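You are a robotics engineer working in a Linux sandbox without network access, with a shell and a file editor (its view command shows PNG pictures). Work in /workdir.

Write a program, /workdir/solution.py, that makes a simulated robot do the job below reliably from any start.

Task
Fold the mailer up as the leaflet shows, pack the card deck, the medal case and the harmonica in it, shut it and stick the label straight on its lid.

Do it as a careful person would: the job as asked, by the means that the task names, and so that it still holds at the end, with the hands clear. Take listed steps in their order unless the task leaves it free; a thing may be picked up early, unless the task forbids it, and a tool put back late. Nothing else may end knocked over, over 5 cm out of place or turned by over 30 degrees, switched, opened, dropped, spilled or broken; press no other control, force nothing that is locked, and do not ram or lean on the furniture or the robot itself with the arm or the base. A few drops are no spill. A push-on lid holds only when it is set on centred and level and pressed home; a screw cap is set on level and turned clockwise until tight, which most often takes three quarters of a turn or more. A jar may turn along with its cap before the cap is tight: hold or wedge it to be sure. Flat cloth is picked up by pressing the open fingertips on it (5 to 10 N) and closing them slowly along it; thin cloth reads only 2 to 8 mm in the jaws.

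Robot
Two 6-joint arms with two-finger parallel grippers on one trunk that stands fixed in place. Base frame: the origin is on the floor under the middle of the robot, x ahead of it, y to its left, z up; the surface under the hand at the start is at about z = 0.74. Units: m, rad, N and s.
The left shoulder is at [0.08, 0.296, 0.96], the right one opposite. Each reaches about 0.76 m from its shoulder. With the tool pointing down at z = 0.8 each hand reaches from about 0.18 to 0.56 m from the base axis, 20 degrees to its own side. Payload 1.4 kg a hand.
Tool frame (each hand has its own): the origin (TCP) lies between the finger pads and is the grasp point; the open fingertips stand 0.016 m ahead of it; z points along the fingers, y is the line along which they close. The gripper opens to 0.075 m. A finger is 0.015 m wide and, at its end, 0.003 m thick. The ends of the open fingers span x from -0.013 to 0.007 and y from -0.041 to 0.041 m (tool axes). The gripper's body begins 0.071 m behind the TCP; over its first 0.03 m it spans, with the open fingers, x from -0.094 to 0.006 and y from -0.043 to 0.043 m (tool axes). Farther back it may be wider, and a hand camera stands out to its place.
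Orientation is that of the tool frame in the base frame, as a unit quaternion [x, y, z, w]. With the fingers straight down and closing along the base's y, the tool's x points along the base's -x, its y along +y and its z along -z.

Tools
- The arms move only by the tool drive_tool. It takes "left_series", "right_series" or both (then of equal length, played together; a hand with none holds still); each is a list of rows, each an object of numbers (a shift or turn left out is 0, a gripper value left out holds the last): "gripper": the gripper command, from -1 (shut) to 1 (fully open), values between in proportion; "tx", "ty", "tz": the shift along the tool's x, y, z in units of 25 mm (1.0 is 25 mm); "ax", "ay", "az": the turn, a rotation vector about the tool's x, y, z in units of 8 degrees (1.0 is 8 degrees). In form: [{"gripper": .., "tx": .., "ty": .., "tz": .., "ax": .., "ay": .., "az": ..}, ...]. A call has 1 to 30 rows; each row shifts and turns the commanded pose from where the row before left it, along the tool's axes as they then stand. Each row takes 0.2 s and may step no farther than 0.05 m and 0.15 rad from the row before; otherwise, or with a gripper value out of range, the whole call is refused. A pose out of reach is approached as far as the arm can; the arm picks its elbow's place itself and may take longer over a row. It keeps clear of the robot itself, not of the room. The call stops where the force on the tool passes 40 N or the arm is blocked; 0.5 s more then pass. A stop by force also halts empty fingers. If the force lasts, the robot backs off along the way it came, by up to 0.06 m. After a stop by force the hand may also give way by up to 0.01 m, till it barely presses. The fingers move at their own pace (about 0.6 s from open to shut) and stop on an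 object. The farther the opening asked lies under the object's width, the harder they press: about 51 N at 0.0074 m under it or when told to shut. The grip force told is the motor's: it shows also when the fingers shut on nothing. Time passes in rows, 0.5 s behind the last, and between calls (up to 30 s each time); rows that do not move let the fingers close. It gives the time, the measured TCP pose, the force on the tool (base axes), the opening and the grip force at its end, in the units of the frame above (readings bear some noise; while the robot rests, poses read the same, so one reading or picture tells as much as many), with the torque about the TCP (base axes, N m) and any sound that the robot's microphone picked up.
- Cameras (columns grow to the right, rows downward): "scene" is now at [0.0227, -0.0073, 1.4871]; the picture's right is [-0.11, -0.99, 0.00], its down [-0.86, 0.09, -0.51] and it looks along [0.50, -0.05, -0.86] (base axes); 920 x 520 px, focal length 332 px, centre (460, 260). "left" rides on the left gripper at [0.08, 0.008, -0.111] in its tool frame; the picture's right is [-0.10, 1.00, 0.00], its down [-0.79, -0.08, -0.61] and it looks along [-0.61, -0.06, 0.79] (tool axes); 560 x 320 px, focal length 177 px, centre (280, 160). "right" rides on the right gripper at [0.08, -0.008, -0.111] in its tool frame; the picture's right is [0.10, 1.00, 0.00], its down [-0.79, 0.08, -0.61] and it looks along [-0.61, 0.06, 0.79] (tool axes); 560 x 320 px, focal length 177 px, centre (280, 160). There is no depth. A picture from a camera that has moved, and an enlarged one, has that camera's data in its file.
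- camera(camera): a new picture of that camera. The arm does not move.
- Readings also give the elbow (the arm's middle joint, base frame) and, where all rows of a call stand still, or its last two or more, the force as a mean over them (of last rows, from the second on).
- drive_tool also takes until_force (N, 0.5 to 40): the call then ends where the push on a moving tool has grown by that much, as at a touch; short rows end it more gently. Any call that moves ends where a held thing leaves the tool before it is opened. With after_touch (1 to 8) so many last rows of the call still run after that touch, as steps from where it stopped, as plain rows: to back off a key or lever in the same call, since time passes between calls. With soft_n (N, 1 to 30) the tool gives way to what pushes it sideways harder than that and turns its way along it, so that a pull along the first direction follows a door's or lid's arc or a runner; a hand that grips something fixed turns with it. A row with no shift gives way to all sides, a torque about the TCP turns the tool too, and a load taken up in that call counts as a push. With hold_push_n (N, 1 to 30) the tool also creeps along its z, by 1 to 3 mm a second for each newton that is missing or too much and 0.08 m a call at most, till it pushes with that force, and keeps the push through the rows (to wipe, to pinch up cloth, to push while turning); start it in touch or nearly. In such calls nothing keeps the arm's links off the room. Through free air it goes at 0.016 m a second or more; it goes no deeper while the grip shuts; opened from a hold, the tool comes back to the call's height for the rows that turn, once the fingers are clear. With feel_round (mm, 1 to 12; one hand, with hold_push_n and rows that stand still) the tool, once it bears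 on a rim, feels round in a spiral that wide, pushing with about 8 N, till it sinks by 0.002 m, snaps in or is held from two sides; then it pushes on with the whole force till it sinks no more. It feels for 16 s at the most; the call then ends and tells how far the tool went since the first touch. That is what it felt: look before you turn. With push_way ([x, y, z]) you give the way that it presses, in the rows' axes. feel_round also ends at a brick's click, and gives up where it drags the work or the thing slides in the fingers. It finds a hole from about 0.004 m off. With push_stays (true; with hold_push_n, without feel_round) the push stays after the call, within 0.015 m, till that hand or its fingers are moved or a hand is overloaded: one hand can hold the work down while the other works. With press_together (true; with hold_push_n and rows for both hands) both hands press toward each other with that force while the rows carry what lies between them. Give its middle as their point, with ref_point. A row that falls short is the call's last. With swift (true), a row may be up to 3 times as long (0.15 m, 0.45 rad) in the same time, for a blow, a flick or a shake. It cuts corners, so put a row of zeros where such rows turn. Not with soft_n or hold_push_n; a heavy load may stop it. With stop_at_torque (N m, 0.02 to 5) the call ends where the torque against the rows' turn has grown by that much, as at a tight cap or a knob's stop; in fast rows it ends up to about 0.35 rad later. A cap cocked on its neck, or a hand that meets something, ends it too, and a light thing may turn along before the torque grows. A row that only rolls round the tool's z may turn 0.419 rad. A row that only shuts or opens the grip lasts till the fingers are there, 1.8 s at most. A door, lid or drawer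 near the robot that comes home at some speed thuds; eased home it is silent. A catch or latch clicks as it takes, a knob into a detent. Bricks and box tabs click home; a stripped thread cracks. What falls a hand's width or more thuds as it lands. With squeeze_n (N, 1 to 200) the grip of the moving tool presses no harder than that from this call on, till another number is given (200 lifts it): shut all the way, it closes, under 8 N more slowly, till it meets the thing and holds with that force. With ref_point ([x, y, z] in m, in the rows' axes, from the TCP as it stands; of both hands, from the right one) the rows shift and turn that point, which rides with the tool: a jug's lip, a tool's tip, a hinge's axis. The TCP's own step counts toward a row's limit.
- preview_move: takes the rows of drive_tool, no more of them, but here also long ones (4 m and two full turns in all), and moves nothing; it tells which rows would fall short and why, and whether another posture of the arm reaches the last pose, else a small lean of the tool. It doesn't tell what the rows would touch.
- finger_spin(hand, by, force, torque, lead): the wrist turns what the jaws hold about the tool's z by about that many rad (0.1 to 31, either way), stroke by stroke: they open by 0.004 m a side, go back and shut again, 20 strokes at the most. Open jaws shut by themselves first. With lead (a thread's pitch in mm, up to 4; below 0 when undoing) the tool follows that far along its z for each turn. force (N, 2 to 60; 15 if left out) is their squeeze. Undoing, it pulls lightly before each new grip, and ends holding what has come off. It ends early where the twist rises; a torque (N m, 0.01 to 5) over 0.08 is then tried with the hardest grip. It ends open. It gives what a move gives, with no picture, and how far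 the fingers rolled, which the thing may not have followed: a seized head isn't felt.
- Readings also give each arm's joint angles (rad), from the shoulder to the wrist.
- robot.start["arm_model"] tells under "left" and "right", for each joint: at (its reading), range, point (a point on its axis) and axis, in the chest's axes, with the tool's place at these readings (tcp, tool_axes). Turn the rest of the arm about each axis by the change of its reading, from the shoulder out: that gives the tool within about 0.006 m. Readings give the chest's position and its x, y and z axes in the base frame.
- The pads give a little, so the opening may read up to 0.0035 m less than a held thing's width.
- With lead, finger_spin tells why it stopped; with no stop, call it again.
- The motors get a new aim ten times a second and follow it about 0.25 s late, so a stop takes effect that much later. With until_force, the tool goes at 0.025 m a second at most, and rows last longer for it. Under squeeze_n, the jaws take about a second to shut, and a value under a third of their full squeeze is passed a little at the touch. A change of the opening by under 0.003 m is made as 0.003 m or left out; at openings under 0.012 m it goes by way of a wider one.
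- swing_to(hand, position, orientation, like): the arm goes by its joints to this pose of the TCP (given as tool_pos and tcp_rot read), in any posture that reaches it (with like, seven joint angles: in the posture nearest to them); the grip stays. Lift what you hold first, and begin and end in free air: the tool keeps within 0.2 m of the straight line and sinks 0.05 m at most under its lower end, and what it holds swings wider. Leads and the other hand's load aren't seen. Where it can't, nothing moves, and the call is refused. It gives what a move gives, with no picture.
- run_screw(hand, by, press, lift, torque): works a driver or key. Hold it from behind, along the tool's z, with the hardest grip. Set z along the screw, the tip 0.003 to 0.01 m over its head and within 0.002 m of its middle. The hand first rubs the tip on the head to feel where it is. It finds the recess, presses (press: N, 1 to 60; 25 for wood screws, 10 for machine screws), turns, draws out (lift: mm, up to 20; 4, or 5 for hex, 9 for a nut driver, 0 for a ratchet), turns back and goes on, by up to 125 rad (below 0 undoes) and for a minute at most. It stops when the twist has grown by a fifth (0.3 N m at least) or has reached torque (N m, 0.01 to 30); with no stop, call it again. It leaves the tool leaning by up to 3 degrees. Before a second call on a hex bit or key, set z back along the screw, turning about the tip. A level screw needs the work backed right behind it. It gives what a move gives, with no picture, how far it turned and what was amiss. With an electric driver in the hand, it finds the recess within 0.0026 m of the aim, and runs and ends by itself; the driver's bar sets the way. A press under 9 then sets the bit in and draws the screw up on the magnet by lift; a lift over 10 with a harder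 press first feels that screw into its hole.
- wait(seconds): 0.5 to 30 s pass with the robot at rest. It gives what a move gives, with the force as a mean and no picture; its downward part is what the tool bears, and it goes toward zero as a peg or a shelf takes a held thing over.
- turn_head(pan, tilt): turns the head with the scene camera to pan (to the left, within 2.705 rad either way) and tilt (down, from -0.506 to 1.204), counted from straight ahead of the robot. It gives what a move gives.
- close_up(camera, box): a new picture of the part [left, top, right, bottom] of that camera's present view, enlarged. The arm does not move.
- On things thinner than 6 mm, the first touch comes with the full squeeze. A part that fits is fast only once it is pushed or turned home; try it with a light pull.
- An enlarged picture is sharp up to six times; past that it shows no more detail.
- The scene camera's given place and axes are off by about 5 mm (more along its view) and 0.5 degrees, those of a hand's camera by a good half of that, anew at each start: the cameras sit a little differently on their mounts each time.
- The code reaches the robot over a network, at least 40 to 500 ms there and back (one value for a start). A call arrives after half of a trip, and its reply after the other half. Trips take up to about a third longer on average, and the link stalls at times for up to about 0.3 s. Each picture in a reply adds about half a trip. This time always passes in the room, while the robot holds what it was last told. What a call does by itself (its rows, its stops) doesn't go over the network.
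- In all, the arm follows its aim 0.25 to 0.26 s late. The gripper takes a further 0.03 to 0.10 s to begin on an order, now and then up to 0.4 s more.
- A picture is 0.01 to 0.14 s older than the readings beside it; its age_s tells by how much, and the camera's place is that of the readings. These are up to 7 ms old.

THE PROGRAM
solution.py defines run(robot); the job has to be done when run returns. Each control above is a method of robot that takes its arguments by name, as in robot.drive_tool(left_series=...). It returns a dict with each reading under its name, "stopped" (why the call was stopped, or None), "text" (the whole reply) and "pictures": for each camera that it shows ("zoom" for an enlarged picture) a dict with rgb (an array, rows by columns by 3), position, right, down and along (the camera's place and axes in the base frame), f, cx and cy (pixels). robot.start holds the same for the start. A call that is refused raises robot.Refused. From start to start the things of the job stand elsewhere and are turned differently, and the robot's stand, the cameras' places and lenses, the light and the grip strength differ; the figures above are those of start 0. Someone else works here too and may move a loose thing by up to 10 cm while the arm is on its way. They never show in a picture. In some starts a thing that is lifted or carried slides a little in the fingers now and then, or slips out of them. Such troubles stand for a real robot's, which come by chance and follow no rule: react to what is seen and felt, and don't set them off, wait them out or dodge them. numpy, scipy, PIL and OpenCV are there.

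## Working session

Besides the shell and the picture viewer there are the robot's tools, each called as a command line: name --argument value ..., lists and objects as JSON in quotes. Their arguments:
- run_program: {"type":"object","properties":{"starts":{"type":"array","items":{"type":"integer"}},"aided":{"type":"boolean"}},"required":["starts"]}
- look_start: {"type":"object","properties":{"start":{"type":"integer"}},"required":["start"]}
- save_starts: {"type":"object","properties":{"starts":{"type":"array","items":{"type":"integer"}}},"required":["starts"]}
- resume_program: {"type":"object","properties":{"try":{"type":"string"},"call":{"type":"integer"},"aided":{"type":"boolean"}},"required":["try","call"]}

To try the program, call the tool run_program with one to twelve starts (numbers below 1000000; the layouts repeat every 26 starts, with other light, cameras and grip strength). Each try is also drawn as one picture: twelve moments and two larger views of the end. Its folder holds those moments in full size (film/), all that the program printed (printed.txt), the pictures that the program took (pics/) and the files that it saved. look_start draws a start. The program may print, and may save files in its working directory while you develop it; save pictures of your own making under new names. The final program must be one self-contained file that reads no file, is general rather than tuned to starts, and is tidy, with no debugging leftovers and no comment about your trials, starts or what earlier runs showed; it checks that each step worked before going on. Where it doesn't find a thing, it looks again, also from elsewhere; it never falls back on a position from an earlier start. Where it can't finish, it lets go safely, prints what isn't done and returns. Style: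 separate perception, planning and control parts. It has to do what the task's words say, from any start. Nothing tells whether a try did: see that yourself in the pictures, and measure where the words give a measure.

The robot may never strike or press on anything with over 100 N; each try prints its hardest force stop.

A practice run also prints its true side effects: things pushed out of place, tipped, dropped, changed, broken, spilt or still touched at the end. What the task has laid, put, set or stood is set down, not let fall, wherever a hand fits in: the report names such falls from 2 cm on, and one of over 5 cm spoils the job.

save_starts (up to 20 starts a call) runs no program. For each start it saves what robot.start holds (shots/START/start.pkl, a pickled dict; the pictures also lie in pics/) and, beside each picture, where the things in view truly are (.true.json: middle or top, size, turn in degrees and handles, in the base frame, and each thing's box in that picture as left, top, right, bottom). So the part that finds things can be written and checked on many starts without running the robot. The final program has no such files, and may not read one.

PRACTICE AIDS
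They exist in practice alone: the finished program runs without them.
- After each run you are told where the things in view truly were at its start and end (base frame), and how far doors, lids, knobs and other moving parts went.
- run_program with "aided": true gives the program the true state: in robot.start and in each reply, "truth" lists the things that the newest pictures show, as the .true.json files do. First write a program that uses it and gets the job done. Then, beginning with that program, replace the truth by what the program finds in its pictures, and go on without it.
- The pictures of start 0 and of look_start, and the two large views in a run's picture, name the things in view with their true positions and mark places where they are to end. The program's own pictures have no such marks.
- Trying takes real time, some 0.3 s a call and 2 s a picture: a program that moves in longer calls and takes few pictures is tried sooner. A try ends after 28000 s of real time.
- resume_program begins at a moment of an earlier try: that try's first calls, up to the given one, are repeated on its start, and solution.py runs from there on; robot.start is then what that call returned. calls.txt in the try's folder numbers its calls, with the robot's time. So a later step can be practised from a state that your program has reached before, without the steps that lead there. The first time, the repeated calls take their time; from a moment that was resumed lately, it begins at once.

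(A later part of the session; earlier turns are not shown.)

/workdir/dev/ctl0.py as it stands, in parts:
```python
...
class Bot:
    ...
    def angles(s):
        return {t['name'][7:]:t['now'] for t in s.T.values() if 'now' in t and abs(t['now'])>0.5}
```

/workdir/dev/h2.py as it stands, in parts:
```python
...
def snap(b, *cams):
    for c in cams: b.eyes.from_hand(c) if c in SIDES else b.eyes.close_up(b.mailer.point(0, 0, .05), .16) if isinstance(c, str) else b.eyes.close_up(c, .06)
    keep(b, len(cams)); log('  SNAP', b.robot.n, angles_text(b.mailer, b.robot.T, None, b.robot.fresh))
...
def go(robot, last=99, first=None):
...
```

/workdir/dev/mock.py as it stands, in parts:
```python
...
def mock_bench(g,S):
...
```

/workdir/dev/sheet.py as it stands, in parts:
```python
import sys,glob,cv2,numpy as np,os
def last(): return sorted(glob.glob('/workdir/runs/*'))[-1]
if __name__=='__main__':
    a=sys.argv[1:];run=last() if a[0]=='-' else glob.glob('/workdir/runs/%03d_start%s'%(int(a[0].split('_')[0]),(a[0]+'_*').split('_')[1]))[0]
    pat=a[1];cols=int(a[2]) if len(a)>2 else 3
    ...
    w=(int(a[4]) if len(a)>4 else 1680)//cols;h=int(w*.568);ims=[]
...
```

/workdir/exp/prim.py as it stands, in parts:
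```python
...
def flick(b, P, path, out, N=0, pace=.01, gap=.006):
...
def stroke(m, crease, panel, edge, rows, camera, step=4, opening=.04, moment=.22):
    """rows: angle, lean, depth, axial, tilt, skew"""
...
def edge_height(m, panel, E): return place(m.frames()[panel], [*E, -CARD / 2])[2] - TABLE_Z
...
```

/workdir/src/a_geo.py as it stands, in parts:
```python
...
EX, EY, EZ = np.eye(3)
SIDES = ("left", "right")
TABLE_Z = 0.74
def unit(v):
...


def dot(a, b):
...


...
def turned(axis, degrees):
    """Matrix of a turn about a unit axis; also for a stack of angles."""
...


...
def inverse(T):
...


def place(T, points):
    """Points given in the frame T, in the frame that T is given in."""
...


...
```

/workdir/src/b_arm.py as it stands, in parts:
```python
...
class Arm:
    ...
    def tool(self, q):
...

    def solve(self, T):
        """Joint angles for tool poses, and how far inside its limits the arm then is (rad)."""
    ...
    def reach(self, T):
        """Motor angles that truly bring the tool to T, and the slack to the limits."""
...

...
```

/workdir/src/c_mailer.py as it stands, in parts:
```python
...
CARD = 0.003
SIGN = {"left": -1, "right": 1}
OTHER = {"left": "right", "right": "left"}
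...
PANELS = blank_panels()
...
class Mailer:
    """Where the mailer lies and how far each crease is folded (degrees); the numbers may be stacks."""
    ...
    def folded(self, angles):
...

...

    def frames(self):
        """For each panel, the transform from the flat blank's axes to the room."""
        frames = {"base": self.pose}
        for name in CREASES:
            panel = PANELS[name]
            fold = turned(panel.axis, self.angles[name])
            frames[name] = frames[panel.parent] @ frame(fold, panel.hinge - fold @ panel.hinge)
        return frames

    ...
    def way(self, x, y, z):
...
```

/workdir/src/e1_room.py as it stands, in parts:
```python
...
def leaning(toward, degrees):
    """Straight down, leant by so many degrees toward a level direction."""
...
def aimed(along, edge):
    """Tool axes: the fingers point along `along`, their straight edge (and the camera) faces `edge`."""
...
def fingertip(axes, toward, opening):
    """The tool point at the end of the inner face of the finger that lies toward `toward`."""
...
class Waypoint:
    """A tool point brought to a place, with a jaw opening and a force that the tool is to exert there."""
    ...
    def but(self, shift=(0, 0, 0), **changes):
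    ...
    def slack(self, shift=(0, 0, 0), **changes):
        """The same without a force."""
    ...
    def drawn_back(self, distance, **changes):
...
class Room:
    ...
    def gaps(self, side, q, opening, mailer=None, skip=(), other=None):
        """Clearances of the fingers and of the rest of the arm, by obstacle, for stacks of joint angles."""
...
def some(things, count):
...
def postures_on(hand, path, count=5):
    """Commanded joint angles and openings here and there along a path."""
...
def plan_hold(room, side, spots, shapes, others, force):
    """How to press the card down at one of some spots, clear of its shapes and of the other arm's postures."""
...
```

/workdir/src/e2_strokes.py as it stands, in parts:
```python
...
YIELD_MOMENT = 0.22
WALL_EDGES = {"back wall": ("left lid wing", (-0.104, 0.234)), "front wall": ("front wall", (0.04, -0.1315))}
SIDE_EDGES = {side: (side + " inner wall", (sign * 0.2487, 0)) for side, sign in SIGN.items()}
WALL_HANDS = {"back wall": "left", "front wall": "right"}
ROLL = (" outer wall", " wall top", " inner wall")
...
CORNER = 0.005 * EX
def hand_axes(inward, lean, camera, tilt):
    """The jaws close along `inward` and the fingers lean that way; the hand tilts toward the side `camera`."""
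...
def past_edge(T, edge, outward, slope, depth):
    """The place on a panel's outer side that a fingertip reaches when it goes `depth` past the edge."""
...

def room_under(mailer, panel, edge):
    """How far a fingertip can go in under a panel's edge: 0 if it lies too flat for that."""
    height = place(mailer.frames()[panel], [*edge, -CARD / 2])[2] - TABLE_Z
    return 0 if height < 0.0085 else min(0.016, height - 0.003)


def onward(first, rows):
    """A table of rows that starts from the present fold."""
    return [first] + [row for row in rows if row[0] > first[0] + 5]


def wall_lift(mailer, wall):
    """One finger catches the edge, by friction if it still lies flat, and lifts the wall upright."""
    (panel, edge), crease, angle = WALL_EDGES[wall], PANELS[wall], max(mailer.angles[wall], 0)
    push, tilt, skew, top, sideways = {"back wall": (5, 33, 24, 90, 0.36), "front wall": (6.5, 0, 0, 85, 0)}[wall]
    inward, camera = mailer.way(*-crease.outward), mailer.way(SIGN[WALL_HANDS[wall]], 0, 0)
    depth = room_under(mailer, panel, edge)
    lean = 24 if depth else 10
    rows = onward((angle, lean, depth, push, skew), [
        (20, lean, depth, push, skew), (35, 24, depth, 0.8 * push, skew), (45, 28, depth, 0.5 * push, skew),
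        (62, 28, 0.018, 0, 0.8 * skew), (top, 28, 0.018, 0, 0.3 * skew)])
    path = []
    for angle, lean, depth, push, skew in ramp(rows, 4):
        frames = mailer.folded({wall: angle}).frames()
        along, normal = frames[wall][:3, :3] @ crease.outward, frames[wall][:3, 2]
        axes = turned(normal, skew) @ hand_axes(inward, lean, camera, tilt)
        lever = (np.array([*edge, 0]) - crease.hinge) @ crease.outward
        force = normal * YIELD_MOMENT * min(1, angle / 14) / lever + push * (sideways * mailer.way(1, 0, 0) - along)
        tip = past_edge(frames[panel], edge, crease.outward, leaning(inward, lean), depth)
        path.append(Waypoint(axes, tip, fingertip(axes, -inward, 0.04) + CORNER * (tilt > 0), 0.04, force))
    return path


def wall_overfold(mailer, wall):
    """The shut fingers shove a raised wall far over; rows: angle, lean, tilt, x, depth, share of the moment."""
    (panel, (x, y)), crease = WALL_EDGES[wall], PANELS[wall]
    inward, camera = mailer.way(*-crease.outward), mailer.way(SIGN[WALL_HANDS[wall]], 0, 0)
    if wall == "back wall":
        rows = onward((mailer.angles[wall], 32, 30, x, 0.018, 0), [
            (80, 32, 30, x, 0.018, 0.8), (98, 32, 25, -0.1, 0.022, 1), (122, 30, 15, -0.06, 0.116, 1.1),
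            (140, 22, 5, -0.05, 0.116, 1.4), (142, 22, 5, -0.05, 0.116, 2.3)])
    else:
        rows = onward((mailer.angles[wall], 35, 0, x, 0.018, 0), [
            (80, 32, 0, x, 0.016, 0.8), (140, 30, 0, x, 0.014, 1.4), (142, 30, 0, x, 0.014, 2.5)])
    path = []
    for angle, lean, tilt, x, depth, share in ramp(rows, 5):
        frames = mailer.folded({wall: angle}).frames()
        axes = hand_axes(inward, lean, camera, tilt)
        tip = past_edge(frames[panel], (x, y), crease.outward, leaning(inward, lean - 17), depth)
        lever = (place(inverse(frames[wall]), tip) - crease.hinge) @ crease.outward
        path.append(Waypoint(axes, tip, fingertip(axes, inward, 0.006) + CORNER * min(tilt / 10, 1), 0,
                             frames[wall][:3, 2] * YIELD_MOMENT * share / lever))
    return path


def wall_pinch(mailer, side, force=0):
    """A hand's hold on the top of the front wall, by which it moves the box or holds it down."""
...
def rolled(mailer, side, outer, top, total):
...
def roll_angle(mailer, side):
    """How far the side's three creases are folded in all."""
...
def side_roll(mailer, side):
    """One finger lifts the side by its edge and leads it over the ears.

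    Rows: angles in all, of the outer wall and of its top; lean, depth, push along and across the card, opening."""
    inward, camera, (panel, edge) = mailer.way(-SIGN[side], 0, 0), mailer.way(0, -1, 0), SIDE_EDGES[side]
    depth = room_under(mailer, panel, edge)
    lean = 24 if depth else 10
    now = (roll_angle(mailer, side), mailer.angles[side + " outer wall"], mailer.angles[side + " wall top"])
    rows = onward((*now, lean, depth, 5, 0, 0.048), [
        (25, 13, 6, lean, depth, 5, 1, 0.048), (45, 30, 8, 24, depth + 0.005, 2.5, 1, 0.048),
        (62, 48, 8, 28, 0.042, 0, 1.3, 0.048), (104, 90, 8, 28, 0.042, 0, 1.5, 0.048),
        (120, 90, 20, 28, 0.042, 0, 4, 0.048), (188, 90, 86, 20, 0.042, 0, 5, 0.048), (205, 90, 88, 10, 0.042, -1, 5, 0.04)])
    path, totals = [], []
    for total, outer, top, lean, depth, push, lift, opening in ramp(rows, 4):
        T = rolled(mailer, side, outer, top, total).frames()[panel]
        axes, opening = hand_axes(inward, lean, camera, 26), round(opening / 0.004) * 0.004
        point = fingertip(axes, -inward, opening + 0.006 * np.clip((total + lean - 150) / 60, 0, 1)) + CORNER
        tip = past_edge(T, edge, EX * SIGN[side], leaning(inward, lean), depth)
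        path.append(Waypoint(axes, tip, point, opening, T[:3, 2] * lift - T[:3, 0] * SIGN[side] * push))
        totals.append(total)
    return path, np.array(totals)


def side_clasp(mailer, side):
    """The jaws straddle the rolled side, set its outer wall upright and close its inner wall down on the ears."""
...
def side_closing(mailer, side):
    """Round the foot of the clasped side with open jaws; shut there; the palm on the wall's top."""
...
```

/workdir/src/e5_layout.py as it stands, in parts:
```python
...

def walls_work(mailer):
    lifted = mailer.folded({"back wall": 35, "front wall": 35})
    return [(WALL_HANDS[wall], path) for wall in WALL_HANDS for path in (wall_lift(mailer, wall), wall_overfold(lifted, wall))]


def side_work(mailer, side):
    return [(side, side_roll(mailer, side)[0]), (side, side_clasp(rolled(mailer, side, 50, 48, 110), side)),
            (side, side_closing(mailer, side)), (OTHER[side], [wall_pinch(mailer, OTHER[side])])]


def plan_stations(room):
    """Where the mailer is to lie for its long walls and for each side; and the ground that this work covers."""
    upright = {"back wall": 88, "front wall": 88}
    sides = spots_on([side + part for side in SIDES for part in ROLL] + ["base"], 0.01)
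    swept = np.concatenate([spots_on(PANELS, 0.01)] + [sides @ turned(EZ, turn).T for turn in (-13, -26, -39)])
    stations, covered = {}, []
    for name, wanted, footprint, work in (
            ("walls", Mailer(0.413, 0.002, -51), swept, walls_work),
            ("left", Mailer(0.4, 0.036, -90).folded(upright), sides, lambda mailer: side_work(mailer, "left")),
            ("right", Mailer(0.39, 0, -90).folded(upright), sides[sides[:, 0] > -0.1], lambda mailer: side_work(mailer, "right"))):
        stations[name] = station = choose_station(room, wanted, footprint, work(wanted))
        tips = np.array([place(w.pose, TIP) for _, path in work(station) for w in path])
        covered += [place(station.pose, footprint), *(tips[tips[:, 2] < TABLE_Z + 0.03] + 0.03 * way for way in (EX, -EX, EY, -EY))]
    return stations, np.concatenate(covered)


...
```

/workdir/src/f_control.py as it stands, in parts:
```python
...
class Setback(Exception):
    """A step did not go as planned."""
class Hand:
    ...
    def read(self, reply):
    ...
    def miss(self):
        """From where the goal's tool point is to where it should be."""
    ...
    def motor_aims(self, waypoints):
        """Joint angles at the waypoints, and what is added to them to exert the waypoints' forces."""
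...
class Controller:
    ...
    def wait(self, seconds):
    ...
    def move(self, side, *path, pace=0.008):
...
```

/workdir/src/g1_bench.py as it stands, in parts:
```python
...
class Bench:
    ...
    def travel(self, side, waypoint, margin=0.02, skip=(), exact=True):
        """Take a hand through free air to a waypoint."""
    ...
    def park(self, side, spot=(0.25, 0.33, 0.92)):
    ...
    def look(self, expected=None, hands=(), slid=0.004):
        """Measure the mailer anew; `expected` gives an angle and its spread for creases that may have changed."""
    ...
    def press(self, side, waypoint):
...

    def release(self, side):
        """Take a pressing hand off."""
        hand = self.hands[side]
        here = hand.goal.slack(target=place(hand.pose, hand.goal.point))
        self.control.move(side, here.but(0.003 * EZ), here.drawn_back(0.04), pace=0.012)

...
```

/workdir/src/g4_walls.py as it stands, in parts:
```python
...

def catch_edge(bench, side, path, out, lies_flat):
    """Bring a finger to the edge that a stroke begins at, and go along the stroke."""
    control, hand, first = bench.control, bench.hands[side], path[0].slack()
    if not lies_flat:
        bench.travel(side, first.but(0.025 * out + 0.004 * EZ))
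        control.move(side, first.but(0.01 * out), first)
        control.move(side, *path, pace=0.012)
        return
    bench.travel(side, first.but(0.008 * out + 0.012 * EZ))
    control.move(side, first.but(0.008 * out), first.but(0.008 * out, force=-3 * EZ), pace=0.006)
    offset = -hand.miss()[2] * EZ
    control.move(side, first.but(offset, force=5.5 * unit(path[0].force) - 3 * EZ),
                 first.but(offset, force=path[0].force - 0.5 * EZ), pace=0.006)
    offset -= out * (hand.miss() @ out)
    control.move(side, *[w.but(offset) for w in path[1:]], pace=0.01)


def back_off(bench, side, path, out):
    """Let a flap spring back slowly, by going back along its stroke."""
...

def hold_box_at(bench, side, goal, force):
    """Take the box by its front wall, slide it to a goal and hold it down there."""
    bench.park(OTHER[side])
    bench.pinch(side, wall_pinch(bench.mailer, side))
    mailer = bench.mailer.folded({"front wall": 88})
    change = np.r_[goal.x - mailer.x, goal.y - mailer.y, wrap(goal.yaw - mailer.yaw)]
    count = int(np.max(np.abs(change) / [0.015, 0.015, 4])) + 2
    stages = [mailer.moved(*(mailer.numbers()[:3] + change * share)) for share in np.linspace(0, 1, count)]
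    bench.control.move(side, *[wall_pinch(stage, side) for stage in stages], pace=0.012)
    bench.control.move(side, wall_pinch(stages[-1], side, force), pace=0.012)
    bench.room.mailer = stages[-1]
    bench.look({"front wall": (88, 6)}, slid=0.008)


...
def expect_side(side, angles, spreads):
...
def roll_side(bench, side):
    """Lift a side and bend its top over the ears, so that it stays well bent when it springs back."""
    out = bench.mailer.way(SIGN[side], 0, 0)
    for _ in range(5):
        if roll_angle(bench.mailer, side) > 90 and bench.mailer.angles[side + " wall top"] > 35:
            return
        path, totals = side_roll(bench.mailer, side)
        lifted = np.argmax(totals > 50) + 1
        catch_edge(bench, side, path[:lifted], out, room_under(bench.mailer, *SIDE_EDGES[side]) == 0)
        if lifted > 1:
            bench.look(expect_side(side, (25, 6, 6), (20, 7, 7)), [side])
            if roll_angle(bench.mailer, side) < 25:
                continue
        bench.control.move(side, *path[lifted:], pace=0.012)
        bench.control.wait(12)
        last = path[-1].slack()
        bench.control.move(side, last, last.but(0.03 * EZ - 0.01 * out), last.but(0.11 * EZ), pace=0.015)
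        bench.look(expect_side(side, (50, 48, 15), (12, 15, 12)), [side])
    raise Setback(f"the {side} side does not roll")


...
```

```bash
cd /workdir; python3 - <<'EOF'
import cv2,numpy as np
r='runs/066_start12/'
ims=[cv2.imread(r+f)[100:420,230:690] for f in('ov_147_0.jpg','ov_149_0.jpg','ov_120_0.jpg','ov_122_0.jpg','ov_132_0.jpg','ov_128_1.jpg')]
cv2.imwrite('dev/t.png',np.vstack([np.hstack(ims[:3]),np.hstack(ims[3:])]))
EOF
cat src/d4_calib.py
```

```text
# ======================================================================
# Perception: calibration on the flat blank
# ======================================================================

def nudged(pose, change):
    """A camera's pose after a shift and a turn about itself, both in the room's axes."""
    return frame(rotation(change[..., 3:]) @ pose[:3, :3], pose[:3, 3] + change[..., :3])


def outline_from(eye, blank):
    """The blank's open outline as seen from a place: points, ways across, and rates of their sight lines by a nudge."""
    axes = blank.pose[:3, :3]
    points, along, out = place(blank.pose, RIM.points[RIM.open]), RIM.along[RIM.open] @ axes.T, RIM.out[RIM.open] @ axes.T
    points = points - EZ * np.sign(dot(out, eye - points))[:, None] * CARD / 2
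    across = unit(np.cross(along, eye - points))
    across *= np.sign(dot(across, out))[:, None]
    distance = np.linalg.norm(points - eye, axis=1, keepdims=True)
    return points, across * distance, -np.c_[across, np.cross(points - eye, across)] / distance


def locate_camera(view, blank, spread):
    """Move the view's camera to where the flat blank says it is; gives the information on it, or None."""
    start, known = view.pose, view.known(2)
    points, across, _ = outline_from(view.eye, blank)
    probes = np.stack([points + k * across for k in (-0.03, -0.012, 0.012, 0.03)])
    agreement = signed(view.card, view.table)
    turns = np.stack(np.meshgrid(*[np.linspace(-2.2, 2.2, 11) * spread[3]] * 3), -1).reshape(-1, 3)
    seen = view.sample(agreement, view.eye + (probes - view.eye) @ rotation(turns)[:, None])
    total = np.r_[0, 0, 0, turns[np.argmax(np.sum(seen * np.array([1, 1, -1, -1])[:, None], axis=(1, 2)))]]
    fine = max(2.5 / view.f, 0.003)
    for reach in (0.04, 0.03, 0.02, 0.012, 0, 0, 0):
        reach = max(min(reach, 2 * spread[3]), fine)
        view.pose = nudged(start, total)
        points, across, rates = outline_from(view.eye, blank)
        offsets = np.linspace(-reach, reach, 25)
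        line = points[:, None] + offsets[:, None] * across[:, None]
        gap = across[:, None] * reach / 2.5
        misses, heights = peaks(view.sample(view.cardness, line - gap) - view.sample(view.cardness, line + gap), offsets)
        weights = (heights > 0.4) * view.sample(known, points + misses[:, None] * across)
        change, information = robust_step(rates, misses, weights * (4 / fine) ** 2, reach / 4, -total, spread)
        total = total + change
    view.pose = nudged(start, total)
    agreeing = np.sum(weights * (np.abs(misses) < fine / 3))
    return information if agreeing >= max(25, 0.7 * weights.sum()) else None


def camera_correction(arm, q, mount, errors):
    """From a hand camera's stated pose to its true one."""
    turn = rotation(errors[15:18])
    wobble = frame(turn, errors[12:15] + mount[:3, 3] - turn @ mount[:3, 3])
    return arm.true_tool(q, errors) @ wobble @ inverse(arm.tool(q))


def camera_nudges(arm, q, mount, errors, poses):
    """The nudges from some poses to those of the hand camera at these joint angles."""
    true = camera_correction(arm, q, mount, errors) @ arm.tool(q) @ mount
    turns = rotation_vector(true[:, :3, :3] @ np.swapaxes(poses[:, :3, :3], 1, 2))
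    return np.c_[true[:, :3, 3] - poses[:, :3, 3], turns]


def whitening(arm, q, mount, information):
    """Matrices that scale the errors of located cameras, and the play in the joints, to 1."""
    J = arm.jacobian(q, mount[:3, 3])
    return np.linalg.inv(np.linalg.cholesky(np.linalg.inv(information) + 0.0012 ** 2 * J @ np.swapaxes(J, 1, 2)))


def fit_arm(arm, mount, sightings):
    """The arm's errors from sightings (joint angles, located camera, information); and the misfit per sighting."""
    q, poses, information = (np.array(column) for column in zip(*sightings))
    white = whitening(arm, q, mount, information)

    def misfits(errors):
        return np.r_[(white @ camera_nudges(arm, q, mount, errors, poses)[..., None]).ravel(), errors / ERROR_SPREAD]

    result = least_squares(misfits, arm.errors, x_scale=ERROR_SPREAD, loss="soft_l1", f_scale=2)
    return result.x, np.sqrt(np.mean(result.fun[:6 * len(q)].reshape(-1, 6) ** 2, axis=1))
```

View /workdir/dev/t.png

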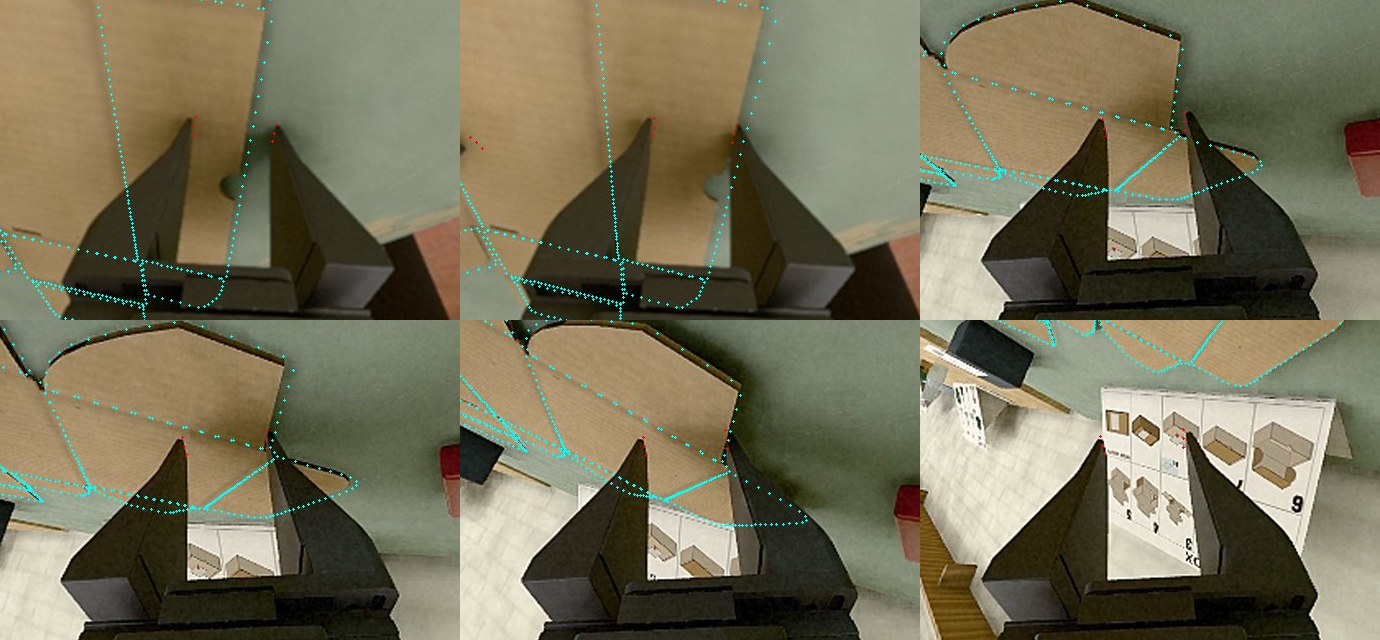

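```bash
cd /workdir
python3 - <<'EOF'
import re
p='src/e2_strokes.py';s=open(p).read()
a=s.index('WALL_EDGES = ');b=s.index('WALL_HANDS')
s=s[:a]+'''EDGES = {"back wall": ("left lid wing", (-0.104, 0.234)), "front wall": ("front wall", (0.04, -0.1315)),
         **{side + " outer wall": (side + " inner wall", (sign * 0.2487, 0)) for side, sign in SIGN.items()}}
'''+s[b:]
a=s.index('def room_under');b=s.index('def onward')
s=s[:a]+'''def edge_height(mailer, crease):
    """How far above the table the edge is by which a crease is lifted."""
    panel, edge = EDGES[crease]
    return place(mailer.frames()[panel], [*edge, -CARD / 2])[2] - TABLE_Z


'''+s[b:]
a=s.index('def wall_lift');b=s.index('def wall_overfold')
s=s[:a]+'''def flick(mailer, crease, push):
    """A fingertip bears squarely on the cut edge of a flat flap and takes it up by friction till the crease gives."""
    (panel, edge), hinge = EDGES[crease], PANELS[crease]
    rim, edge = PANELS[panel], np.array([*edge, -CARD / 2])
    out = rim.normals[np.argmax(dot(rim.normals, edge - rim.corners))]
    camera, moment = (-EX, YIELD_MOMENT) if crease == "back wall" else (-EY, 0.65 * YIELD_MOMENT)
    path = []
    for angle in np.linspace(0, 40, 11):
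        T = Mailer(mailer.x, mailer.y, mailer.yaw).folded({crease: angle}).frames()[panel]
        along, inward = T[:3, :3] @ unit(camera - out * (out @ camera)), -T[:3, :3] @ out
        fingers = leaning(inward * [1, 1, 0], 7 + 0.3 * angle)
        axes = aimed(fingers - along * (along @ fingers), along)
        lift = moment * min(1.1, angle / 18) / ((edge - hinge.hinge) @ hinge.outward)
        path.append(Waypoint(axes, place(T, edge), fingertip(axes, -inward, 0.05), 0.05, push * inward + lift * T[:3, 2]))
    return path


def wing_lift(shapes, wall):
    """A finger under the left wing leads the mailer through some shapes, in which the crease of a wall bends."""
    (panel, edge), path = EDGES["back wall"], []
    inward, camera = unit(np.cross(shapes[0].way(1, 0, 0), EZ)), shapes[0].way(-1, 0, 0)
    room = min(0.016, edge_height(shapes[0], "back wall") - 0.003)
    for shape in shapes:
        frames = shape.frames()
        normal = frames["back wall"][:3, 2]
        slope = np.degrees(np.arctan2(normal @ inward, normal[2]))
        lean, depth, push, skew = (np.interp(slope, [20, 35, 45, 62, 90], column) for column in (
            [24, 24, 28, 28, 28], [room, room, room, 0.018, 0.018], [4, 3, 2, 0, 0], [24, 24, 24, 19, 7]))
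        axes = turned(normal, skew) @ hand_axes(inward, lean, camera, 33)
        tip = past_edge(frames[panel], edge, EY, leaning(inward, lean), depth)
        spoke = tip - place(frames[wall], PANELS[wall].hinge + edge[0] * EX)
        moment = YIELD_MOMENT * min(1, (shape.angles[wall] - shapes[0].angles[wall]) / 14)
        force = moment * np.cross(spoke, camera) / (spoke @ spoke) - push * (unit(spoke) + 0.36 * camera)
        path.append(Waypoint(axes, tip, fingertip(axes, -inward, 0.04) + CORNER, 0.04, force))
    return path


def raising(mailer):
    return [mailer.folded({"back wall": angle}) for angle in np.arange(max(mailer.angles["back wall"], 0), 86, 4)]


def rocking(mailer):
    return [mailer.on_front_wall(angle) for angle in np.arange(max(mailer.angles["front wall"], 0), 62, 3)]


'''+s[b:]
s=s.replace("(panel, (x, y)), crease = WALL_EDGES[wall], PANELS[wall]","(panel, (x, y)), crease = EDGES[wall], PANELS[wall]")
s=s.replace('''mailer.way(0, -1, 0), SIDE_EDGES[side]
    depth = room_under(mailer, panel, edge)
    lean = 24 if depth else 10
''','''mailer.way(0, -1, 0), EDGES[side + " outer wall"]
    depth = np.clip(edge_height(mailer, side + " outer wall") - 0.003, 0, 0.016)
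''').replace("(*now, lean, depth, 5, 0, 0.048)","(*now, 24, depth, 3, 0, 0.048)").replace("(25, 13, 6, lean, depth, 5, 1, 0.048)","(25, 13, 6, 24, depth, 3, 1, 0.048)")
s=s.replace('''    path, totals = [], []
    for total, outer, top, lean''','''    path = []
    for total, outer, top, lean''').replace('''        totals.append(total)
    return path, np.array(totals)''','''    return path''')
open(p,'w').write(s)

p='src/c_mailer.py';s=open(p).read()
s=s.replace('''    def frames(self):''','''    def on_front_wall(self, angle):
        """The mailer rocked up by an angle about the crease of its front wall, which stays on the table."""
        rocked = self.folded({"front wall": angle})
        rocked.pose = rocked.pose @ inverse(rocked.frames()["front wall"]) @ rocked.pose
        return rocked

    def frames(self):''')
open(p,'w').write(s)

p='src/e5_layout.py';s=open(p).read()
a=s.index('def walls_work');b=s.index('def plan_stations')
s=s[:a]+'''def walls_work(mailer):
    lifted = mailer.folded({"back wall": 35})
    return [("left", flick(mailer, "back wall", 6)), ("left", wing_lift(raising(mailer), "back wall")),
            ("left", wing_lift(rocking(lifted), "front wall")), ("left", wall_overfold(lifted, "back wall")),
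            ("right", wall_overfold(lifted.folded({"front wall": 20}), "front wall"))]


def side_work(mailer, side):
    return [(side, flick(mailer, side + " outer wall", 4)), (side, side_roll(mailer, side)),
            (side, side_clasp(rolled(mailer, side, 50, 48, 110), side)), (side, side_closing(mailer, side)),
            (OTHER[side], [wall_pinch(mailer, OTHER[side])])]


'''+s[b:]
open(p,'w').write(s)

p='src/g4_walls.py';s=open(p).read()
a=s.index('def catch_edge');b=s.index('def hold_box_at')
s=s[:a]+'''def back_off(bench, side, path, out, share=0.7):
    """Let a flap spring back slowly, by going back along its stroke."""
    back = [w.slack() for w in path[::-1]][:int(share * len(path)):2]
    bench.control.move(side, *back, back[-1].but(0.03 * out + 0.03 * EZ), pace=0.02)


def flick_up(bench, side, crease, push):
    """Feel for the table and for a flat flap's edge, and bend the flap so that a finger fits under it."""
    control, hand, path = bench.control, bench.hands[side], flick(bench.mailer, crease, push)
    first, out = path[0].slack(), -unit(path[0].force)
    bench.travel(side, first.but(0.009 * out + 0.014 * EZ))
    control.move(side, first.but(0.009 * out), first.but(0.009 * out, force=-3 * EZ), pace=0.006)
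    offset = -hand.miss()[2] * EZ
    control.move(side, *[first.but(offset, force=path[0].force - down * EZ) for down in (3, 0.5)], pace=0.006)
    offset -= out * np.clip(hand.miss() @ out, -0.01, 0.01)
    control.move(side, *[w.but(offset) for w in path[1:]], pace=0.012)
    control.move(side, path[-3].slack(offset), path[-3].slack(0.03 * out + 0.02 * EZ), pace=0.015)


def go_under(bench, side, path, out):
    """Bring a finger under a raised edge and go along a stroke from there."""
    bench.travel(side, path[0].slack(0.025 * out + 0.004 * EZ))
    bench.control.move(side, path[0].slack(0.01 * out), path[0].slack())
    bench.control.move(side, *path, pace=0.013)


def hold_down(bench, side, spots, force, shapes, stroke):
    """Press the card down at one of some spots, clear of the mailer's shapes and of the other hand's stroke."""
    hold = plan_hold(bench.room, side, place(bench.mailer.pose, [(x, y, CARD / 2) for x, y in spots]), some(shapes, 4),
                     postures_on(bench.hands[OTHER[side]], stroke), force)
    if hold is None:
        raise Setback("the mailer cannot be held down")
    bench.park(OTHER[side])
    bench.press(side, hold)


def lift_back_wall(bench):
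    mailer, out = bench.mailer, bench.mailer.way(0, 1, 0)
    hold_down(bench, "right", [(-0.03, -0.02), (-0.02, -0.03), (0, -0.04), (-0.02, -0.045)], 18, raising(mailer),
              wing_lift(raising(mailer), "back wall"))
    bench.control.move("right", bench.hands["right"].goal.but(force=bench.hands["right"].goal.force + 2 * out))
    for attempt in range(6):
        if edge_height(bench.mailer, "back wall") < 0.015 + 0.005 * attempt:
            flick_up(bench, "left", "back wall", 6 + attempt % 3)
            bench.look({"back wall": (10, 8), "lid": (2, 4)}, ["left"])
        if edge_height(bench.mailer, "back wall") > 0.008:
            path = wing_lift(raising(bench.mailer), "back wall")
            go_under(bench, "left", path, out)
            back_off(bench, "left", path, out)
            bench.look({"back wall": (25, 18)}, ["left"])
        if bench.mailer.angles["back wall"] > 22:
            return bench.release("right")
    raise Setback("the back wall does not lift")


def lift_front_wall(bench):
    """The front wall is too stiff to be flicked: it is held down while the rest is rocked up, and then let go."""
    for _ in range(3):
        mailer, out = bench.mailer, bench.mailer.way(0, 1, 0)
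        shapes = rocking(mailer)
        path = wing_lift(shapes, "front wall")
        hold_down(bench, "right", [(x, -0.098) for x in (-0.03, 0, 0.03)], 16, shapes, path)
        bench.room.mailer = shapes[0]
        go_under(bench, "left", path, out)
        back_off(bench, "left", path, out)
        bench.room.mailer = mailer.on_front_wall(28)
        bench.park("left")
        bench.release("right", 0.004)
        bench.room.mailer = mailer
        bench.look({"front wall": (25, 12), "back wall": (mailer.angles["back wall"], 8)}, ["right"], 0.007)
        if bench.mailer.angles["front wall"] > 16:
            return
    raise Setback("the front wall does not lift")


def fold_wall_over(bench, wall, spots):
    side, mailer, out = WALL_HANDS[wall], bench.mailer, bench.mailer.way(*PANELS[wall].outward)
    bench.park(side)
    shapes = [mailer.folded({wall: angle}) for angle in np.linspace(mailer.angles[wall], 142, 4)]
    hold_down(bench, OTHER[side], spots, 17, shapes, wall_overfold(mailer, wall))
    for _ in range(3):
        path = wall_overfold(bench.mailer, wall)
        go_under(bench, side, path, out)
        bench.control.wait(20)
        back_off(bench, side, path, out)
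        bench.look({wall: (80, 15), **({"lid": (5, 8)} if wall == "back wall" else {})}, [side])
        if bench.mailer.angles[wall] > 75:
            return bench.release(OTHER[side])
    raise Setback(f"the {wall} does not stay up")


def fold_long_walls(bench):
    if bench.mailer.angles["back wall"] <= 22:
        lift_back_wall(bench)
    if bench.mailer.angles["front wall"] <= 16:
        lift_front_wall(bench)
    if bench.mailer.angles["front wall"] <= 75:
        fold_wall_over(bench, "front wall", [(x, y) for x in (-0.02, 0) for y in (0.03, 0.045)])
    if bench.mailer.angles["back wall"] <= 75:
        fold_wall_over(bench, "back wall", [(0.19, 0), (0.21, 0), (0.19, 0.03)])


'''+s[b:]
a=s.index('    out = bench.mailer.way(SIGN[side], 0, 0)\n    for _ in range(5)');b=s.index('    raise Setback(f"the {side} side does not roll")')
s=s[:a]+'''    out, crease = bench.mailer.way(SIGN[side], 0, 0), side + " outer wall"
    for attempt in range(6):
        if roll_angle(bench.mailer, side) > 90 and bench.mailer.angles[side + " wall top"] > 35:
            return
        if edge_height(bench.mailer, crease) < 0.015 + 0.005 * attempt:
            flick_up(bench, side, crease, 4 + attempt % 3 / 2)
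            bench.look(expect_side(side, (8, 3, 3), (8, 7, 7)), [side])
        if edge_height(bench.mailer, crease) > 0.01:
            path = side_roll(bench.mailer, side)
            go_under(bench, side, path, out)
            bench.control.wait(12)
            last = path[-1].slack()
            bench.control.move(side, last, last.but(0.03 * EZ - 0.01 * out), last.but(0.11 * EZ), pace=0.015)
            bench.look(expect_side(side, (45, 45, 15), (18, 20, 12)), [side])
'''+s[b:]
open(p,'w').write(s)
p='src/g1_bench.py';s=open(p).read()
s=s.replace("def release(self, side):","def release(self, side, pace=0.012):").replace("here.drawn_back(0.04), pace=0.012)","here.drawn_back(0.04), pace=pace)")
open(p,'w').write(s)
EOF
cat > dev/chk.py <<'EOF'
# offline check of strokes: chk(g,b,side,path,shapes)
import sys;sys.path.insert(0,'/workdir/dev')
import glob,numpy as np,u
from mock import mock_bench
np.set_printoptions(suppress=True,linewidth=200,precision=2)
def load():
    g={};exec(compile(''.join(open(f).read() for f in sorted(glob.glob('/workdir/src/*.py'))),'src','exec'),g);return g
def chk(b,side,path,shapes=None,tag=''):
    h=b.hands[side];q,s=h.arm.reach(np.array([w.pose for w in path]));_,push=h.motor_aims(path);s2=h.arm.solve(h.arm.tool(q+push))[1]
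    out=[]
    for k,w in enumerate(path):
        G=b.room.gaps(side,q[k],w.opening or 0,mailer=shapes[k*len(shapes)//len(path)] if shapes else None,skip=['arm','card deck','medal case','harmonica'])
        n=min(G,key=lambda n:G[n][1]);out.append((G[n][1],n,k))
    print(tag,side,'slack %.2f@%d cmd %.2f'%(s.min(),s.argmin(),s2.min()),'give %.2f'%abs(push).max(),'body %.0f %s@%d'%(min(out)[0]*1e3,*min(out)[1:]),'n',len(path))
EOF
cat > dev/q1.py <<'EOF'
from chk import *
g=load();globals().update(g);b=mock_bench(g,12);m=Mailer(.413,.002,-51);b.room.mailer=m
chk(b,'left',flick(m,'back wall',6),[m.folded({'back wall':a}) for a in np.linspace(0,40,11)],'flick')
m1=m.folded({'back wall':10});chk(b,'left',wing_lift(raising(m1),'back wall'),raising(m1),'raise')
m1=m.folded({'back wall':33});p=wing_lift(rocking(m1),'front wall');chk(b,'left',p,rocking(m1),'rock')
I=inverse(m.pose)
for w in p[::4]: print(place(I,w.target),I[:3,:3]@w.force)
for s,m in(('left',Mailer(.4,.036,-90)),('right',Mailer(.39,0,-90))):
    m=m.folded({'back wall':88,'front wall':88,**{x+e:90 for x in SIDES for e in(' front ear',' back ear')}});chk(b,s,flick(m,s+' outer wall',4),[m.folded({s+' outer wall':a}) for a in np.linspace(0,40,11)],'flick')
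EOF
python3 dev/q1.py; cat > exp/t1.py <<'EOF'
def run(robot): VERBOSE[0] = 1; go(robot)
EOF
dev/mk t1 65_12:5
```

```text
flick left slack 0.22@0 cmd 0.22 give 0.10 body 37 platform@0 n 11
raise left slack 0.63@12 cmd 0.61 give 0.07 body 38 mailer@17 n 19
rock left slack 0.64@8 cmd 0.62 give 0.04 body 38 mailer@15 n 21
[-0.1   0.2   0.08] [ 1.13 -3.   -0.92]
[-0.1   0.17  0.13] [ 0.72 -2.09 -0.38]
[-0.1   0.14  0.18] [ 0.21 -0.99  0.22]
[-0.1   0.09  0.22] [ 0.   -0.68  0.48]
[-0.1   0.05  0.24] [ 0.   -0.76  0.33]
[-0.1  -0.01  0.26] [ 0.   -0.82  0.16]
flick left slack 0.61@10 cmd 0.62 give 0.07 body 37 mailer@8 n 11
flick right slack 0.66@10 cmd 0.68 give 0.07 body 23 feeder@0 n 11
resume runs/065_start12 call 112
```

resume_program --try "runs/065_start12" --call 112 --aided true

```text
start 12: the program ran to its end; ended at 417 s after 71 calls; force stops 0; side effects: none; picture: runs/069_start12/film.png
truly, at the start (base frame, m): mailer middle [0.41, 0.033, 0.741], turned -87.0 degrees; card deck middle [0.47, 0.441, 0.748], turned -139.0 degrees; mailer inside top [0.414, 0.033, 0.743], turned -87.0 degrees; medal case middle [0.597, 0.334, 0.748], turned -174.0 degrees; harmonica middle [0.296, -0.266, 0.748], turned -151.0 degrees; label middle [0.524, -0.319, 0.815], turned -88.0 degrees; mailer left front ear middle [0.31, 0.15, 0.741], turned to -0.0 degrees (shut 90.0, open 0.0); mailer left wall top middle [0.402, 0.208, 0.741], turned to 0.0 degrees (shut 90.0, open 0.0); mailer left inner wall middle [0.4, 0.247, 0.741], turned to 0.0 degrees (shut 90.0, open 0.0); mailer left outer wall middle [0.403, 0.168, 0.741], turned to -0.0 degrees (shut 90.0, open 0.0); mailer right front ear middle [0.321, -0.093, 0.741], turned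 to -0.0 degrees (shut 90.0, open 0.0); mailer front wall middle [0.315, 0.029, 0.741], turned to -0.0 degrees (shut 90.0, open 0.0); mailer left back ear middle [0.498, 0.159, 0.741], turned to 0.0 degrees (shut 90.0, open 0.0); mailer right outer wall middle [0.416, -0.102, 0.741], turned to -0.0 degrees (shut 90.0, open 0.0); mailer right wall top middle [0.418, -0.142, 0.741], turned to 0.0 degrees (shut 90.0, open 0.0); mailer back wall middle [0.505, 0.037, 0.741], turned to -0.0 degrees (shut 90.0, open 0.0)
truly, at the end (base frame, m): mailer middle [0.407, 0.008, 0.742], turned -51.0 degrees; card deck middle [0.47, 0.441, 0.748], turned -139.0 degrees; mailer inside top [0.41, 0.011, 0.743], turned -51.0 degrees; medal case middle [0.597, 0.334, 0.748], turned -174.0 degrees; harmonica middle [0.293, -0.297, 0.748], turned 180.0 degrees; label middle [0.524, -0.319, 0.815], turned -88.0 degrees; mailer front wall middle [0.333, -0.052, 0.742], turned to -0.0 degrees (shut 90.0, open 0.0); mailer left front ear middle [0.257, 0.043, 0.742], turned to 0.0 degrees (shut 90.0, open 0.0); mailer right front ear middle [0.41, -0.146, 0.742], turned to 0.0 degrees (shut 90.0, open 0.0); mailer left outer wall middle [0.322, 0.113, 0.742], turned to 0.2 degrees (shut 90.0, open 0.0); mailer left wall top middle [0.297, 0.144, 0.742], turned to -0.0 degrees (shut 90.0, open 0.0); mailer right outer wall middle [0.492, -0.097, 0.742], turned to 0.1 degrees (shut 90.0, open 0.0); mailer back wall middle [0.479, 0.066, 0.757], turned to 25.1 degrees (shut 90.0, open 0.0); mailer left inner wall middle [0.272, 0.175, 0.742], turned to -0.0 degrees (shut 90.0, open 0.0); mailer left back ear middle [0.401, 0.16, 0.756], turned to -0.0 degrees (shut 90.0, open 0.0); mailer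 right wall top middle [0.517, -0.128, 0.742], turned to -0.0 degrees (shut 90.0, open 0.0)
truly, parts that move: mailer left front ear turns from 90 (shut) to 0 (open) degrees: -0 at the start, -0 to -0 on the way, 0 at the end; mailer left wall top turns from 90 (shut) to 0 (open) degrees: 0 at the start, 0 to 0 on the way, -0 at the end; mailer left inner wall turns from 90 (shut) to 0 (open) degrees: 0 at the start, 0 to 0 on the way, -0 at the end; mailer left outer wall turns from 90 (shut) to 0 (open) degrees: -0 at the start, -0 to 0.6 on the way, 0.2 at the end; mailer right front ear turns from 90 (shut) to 0 (open) degrees: -0 at the start, -0 to -0 on the way, 0 at the end; mailer front wall turns from 90 (shut) to 0 (open) degrees: -0 at the start, -0 to 2.5 on the way, -0 at the end; mailer left back ear turns from 90 (shut) to 0 (open) degrees: 0 at the start, 0 to 0 on the way, -0 at the end; mailer right outer wall turns from 90 (shut) to 0 (open) degrees: -0 at the start, -0 to 0.6 on the way, 0.1 at the end
```

```bash
cd /workdir; cat $(ls -d runs/* | tail -1)/log.txt | cut -c1-200
```

```text
== 5 fold the long walls
  plan_hold  right F18
   116 press r at(-1 -44 0) miss(1 4 1) F(-0 0 -17) w0
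   117 lift_back_wall r at(-2 -43 0) miss(2 3 1) F(-0 3 -19) w0
   120 flick_up l at(-108 242 -4) miss(0 1 2) F(0 -0 -3) w50
   121 flick_up l at(-102 229 -3) miss(-2 5 -1) F(2 -5 -1) w51
   122 flick_up l at(-99 155 103) miss(-4 34 6) F(0 -0 -1) w50
   123 flick_up l at(-115 237 113) miss(1 -1 -1) F(-0 0 0) w50
  LOOK 125 0.415 0.005 -51.4 e+8,-3,-0.4 w0.16 BW=-1(0) LID=1(0)
   128 flick_up l at(-107 241 -3) miss(0 1 2) F(-0 0 -3) w50
   129 flick_up l at(-102 228 -3) miss(-2 6 -1) F(2 -5 -2) w51
   130 flick_up l at(-101 184 105) miss(-1 4 4) F(2 -6 -2) w51
   131 flick_up l at(-117 238 111) miss(3 -2 0) F(0 -0 0) w50
  LOOK 133 0.415 0.005 -51.4 e+8,-3,-0.4 w0.15 BW=6(7) LID=-1(-2)
   136 go_under l at(-104 227 1) miss(0 1 2) F(0 0 -0) w40
   137 go_under l at(-105 72 156) miss(1 0 0) F(0 -1 1) w41
   138 back_off l at(-105 222 122) miss(1 1 1) F(-1 -0 1) w40
  LOOK 140 0.415 0.005 -51.3 e+8,-3,-0.3 w0.29 BW=30(30)
   141 release r at(-2 -58 37) miss(2 1 1) F(0 -1 2) w0
  plan_hold  right F16
   145 press r at(0 -102 1) miss(-0 4 0) F(1 2 -20) w0
   148 go_under l at(-105 206 71) miss(1 -1 -0) F(1 -0 -0) w40
   150 go_under l at(-104 -2 260) miss(0 4 -0) F(-0 0 0) w40
   151 back_off l at(-106 176 201) miss(2 -0 1) F(0 -0 0) w40
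   153 release r at(-7 -97 61) miss(1 0 -0) F(0 0 -0) w0
  LOOK 155 0.415 0.005 -51.3 e+8,-3,-0.3 w0.11 FW=1(-0) BW=25(25)
  plan_hold  right F16
   159 press r at(31 -101 0) miss(-1 3 1) F(-1 1 -18) w0
   162 go_under l at(-104 214 57) miss(0 -2 -0) F(0 -0 -0) w41
   164 go_under l at(-104 11 260) miss(0 5 -2) F(-0 0 0) w40
   165 back_off l at(-105 187 193) miss(1 1 1) F(-1 -0 1) w40
   167 release r at(32 -91 59) miss(-0 0 0) F(0 0 2) w0
  LOOK 169 0.415 0.005 -51.3 e+8,-3,-0.3 w0.04 FW=1(-0) BW=25(25)
  plan_hold  right F16
   173 press r at(-29 -102 1) miss(-1 4 1) F(0 1 -17) w0
   176 go_under l at(-105 212 56) miss(1 0 1) F(1 0 -1) w40
   178 go_under l at(-104 11 260) miss(0 5 -2) F(-1 0 1) w40
   179 back_off l at(-104 188 194) miss(0 -1 0) F(-1 -0 0) w40
   181 release r at(-27 -91 60) miss(-1 -0 0) F(-0 0 1) w0
  LOOK 183 0.414 0.005 -51.2 e+7,-3,-0.2 w0.26 FW=2(-0) BW=26(25)
FAILED 183 Traceback (most recent call last):
  File "solution.py", line 2402, in go
  File "solution.py", line 2157, in fold_long_walls
  File "solution.py", line 2134, in lift_front_wall
<run_path>.Setback: the front wall does not lift
```

```bash
cd /workdir; python3 - <<'EOF'
p='src/e2_strokes.py';s=open(p).read()
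a=s.index('def wing_lift');b=s.index('def wall_overfold')
s=s[:a]+'''def wing_lift(shapes, wall):
    """A finger under the left wing leads the mailer through some shapes, in which the crease of a wall bends."""
    (panel, edge), path = EDGES["back wall"], []
    inward, camera = unit(np.cross(shapes[0].way(1, 0, 0), EZ)), shapes[0].way(-1, 0, 0)
    for shape in shapes:
        frames = shape.frames()
        normal = frames["back wall"][:3, 2]
        slope = np.degrees(np.arctan2(normal @ inward, normal[2]))
        lean, push, skew = (np.interp(slope, [10, 25, 45, 62, 90], column) for column in (
            [26, 34, 32, 28, 28], [1.5, 1, 0.5, 0, 0], [24, 24, 24, 19, 7]))
        axes = turned(normal, skew) @ hand_axes(inward, lean, camera, 33)
        depth = np.clip(edge_height(shape, "back wall") - 0.002, 0.005, 0.02)
        tip = past_edge(frames[panel], edge, EY, leaning(inward, lean), depth)
        spoke = tip - place(frames[wall], PANELS[wall].hinge + edge[0] * EX)
        moment = YIELD_MOMENT * min(1.2, (shape.angles[wall] - shapes[0].angles[wall]) / 14)
        force = moment * np.cross(spoke, camera) / (spoke @ spoke) - push * (unit(spoke) + 0.36 * camera)
        path.append(Waypoint(axes, tip, fingertip(axes, -inward, 0.04) + CORNER, 0.04, force))
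    return path


def raising(mailer):
    return [mailer.folded({"back wall": angle}) for angle in np.arange(max(mailer.angles["back wall"], 0), 86, 4)]


def rocking(mailer):
    """The shapes of the blank as it is rocked up by its wing; the back crease gives meanwhile."""
    front, back = max(mailer.angles["front wall"], 0), max(mailer.angles["back wall"], 0)
    return [mailer.folded({"back wall": back + (10 + back) * min(1, (angle - front) / 14)}).on_front_wall(angle)
            for angle in np.arange(front, 60, 3)]


'''+s[b:]
open(p,'w').write(s)
p='src/e5_layout.py';s=open(p).read()
s=s.replace('wing_lift(rocking(lifted), "front wall")','wing_lift(rocking(mailer), "front wall")')
open(p,'w').write(s)
p='src/g4_walls.py';s=open(p).read()
a=s.index('def lift_back_wall');b=s.index('def fold_wall_over')
s=s[:a]+'''def free_wing(bench, height):
    """Flick the left wing off the table till it rests at least so high."""
    mailer, hand = bench.mailer, bench.hands["right"]
    if edge_height(mailer, "back wall") > height:
        return
    hold_down(bench, "right", [(-0.03, 0.03), (-0.025, 0.015), (-0.02, 0)], 18, raising(mailer)[:11], flick(mailer, "back wall", 7))
    bench.control.move("right", hand.goal.but(force=hand.goal.force + mailer.way(0, 1, 0) * 2.5))
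    for attempt in range(8):
        flick_up(bench, "left", "back wall", 7 + (attempt + 1) % 3 - 1)
        bench.look({"back wall": (10, 8), "lid": (2, 4)}, ["left"])
        if edge_height(bench.mailer, "back wall") > 0.012:
            return bench.release("right")
    raise Setback("the back wall does not come off the table")


def lift_front_wall(bench):
    """The front wall is too stiff to be flicked: it is held down while the rest is rocked up, and then let go."""
    for attempt in range(4):
        if bench.mailer.angles["front wall"] > 16:
            return
        free_wing(bench, 0.012 + 0.006 * attempt)
        mailer, out = bench.mailer, bench.mailer.way(0, 1, 0)
        shapes = rocking(mailer)
        path = wing_lift(shapes, "front wall")
        hold_down(bench, "right", [(x, -0.098) for x in (-0.03, 0, 0.03)], 16, shapes, path)
        bench.room.mailer = shapes[0]
        go_under(bench, "left", path, out)
        back_off(bench, "left", path, out)
        bench.room.mailer = mailer.on_front_wall(28)
        bench.park("left")
        bench.release("right", 0.004)
        bench.room.mailer = mailer
        bench.look({"front wall": (25, 12), "back wall": (mailer.angles["back wall"], 8)}, ["right"], 0.007)
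    raise Setback("the front wall does not lift")


def lift_back_wall(bench):
    for attempt in range(4):
        if bench.mailer.angles["back wall"] > 20:
            return
        free_wing(bench, 0.012 + 0.006 * attempt)
        shapes, out = raising(bench.mailer), bench.mailer.way(0, 1, 0)
        path = wing_lift(shapes, "back wall")
        hold_down(bench, "right", [(x, y) for x in (-0.02, 0.02) for y in (-0.025, -0.005)], 18, shapes, path)
        go_under(bench, "left", path, out)
        back_off(bench, "left", path, out)
        bench.release("right")
        bench.look({"back wall": (25, 18)}, ["left"])
    raise Setback("the back wall does not lift")


'''+s[b:]
s=s.replace('''    if bench.mailer.angles["back wall"] <= 22:
        lift_back_wall(bench)
    if bench.mailer.angles["front wall"] <= 16:
        lift_front_wall(bench)
''','''    lift_front_wall(bench)
    lift_back_wall(bench)
''').replace("7 + (attempt + 1) % 3 - 1","(7, 8, 6)[attempt % 3]")
open(p,'w').write(s)
EOF
sed -i 's/m1=m.folded({.back wall.:33})/m1=m.folded({"back wall":8})/' dev/q1.py; python3 dev/q1.py;dev/mk t1 65_12:5
```

```text
flick left slack 0.22@0 cmd 0.22 give 0.10 body 37 platform@0 n 11
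raise left slack 0.59@9 cmd 0.56 give 0.03 body 37 mailer@18 n 19
rock left slack 0.60@6 cmd 0.58 give 0.02 body 37 mailer@19 n 20
[-0.1   0.22  0.  ] [ 0.54 -1.5  -0.03]
[-0.1   0.19  0.11] [ 0.27 -0.96  0.34]
[-0.1   0.15  0.16] [ 0.13 -0.88  0.56]
[-0.1   0.11  0.21] [-0.   -0.76  0.63]
[-0.1   0.06  0.24] [ 0.   -0.88  0.46]
flick left slack 0.61@10 cmd 0.62 give 0.07 body 37 mailer@8 n 11
flick right slack 0.66@10 cmd 0.68 give 0.07 body 23 feeder@0 n 11
resume runs/065_start12 call 112
```

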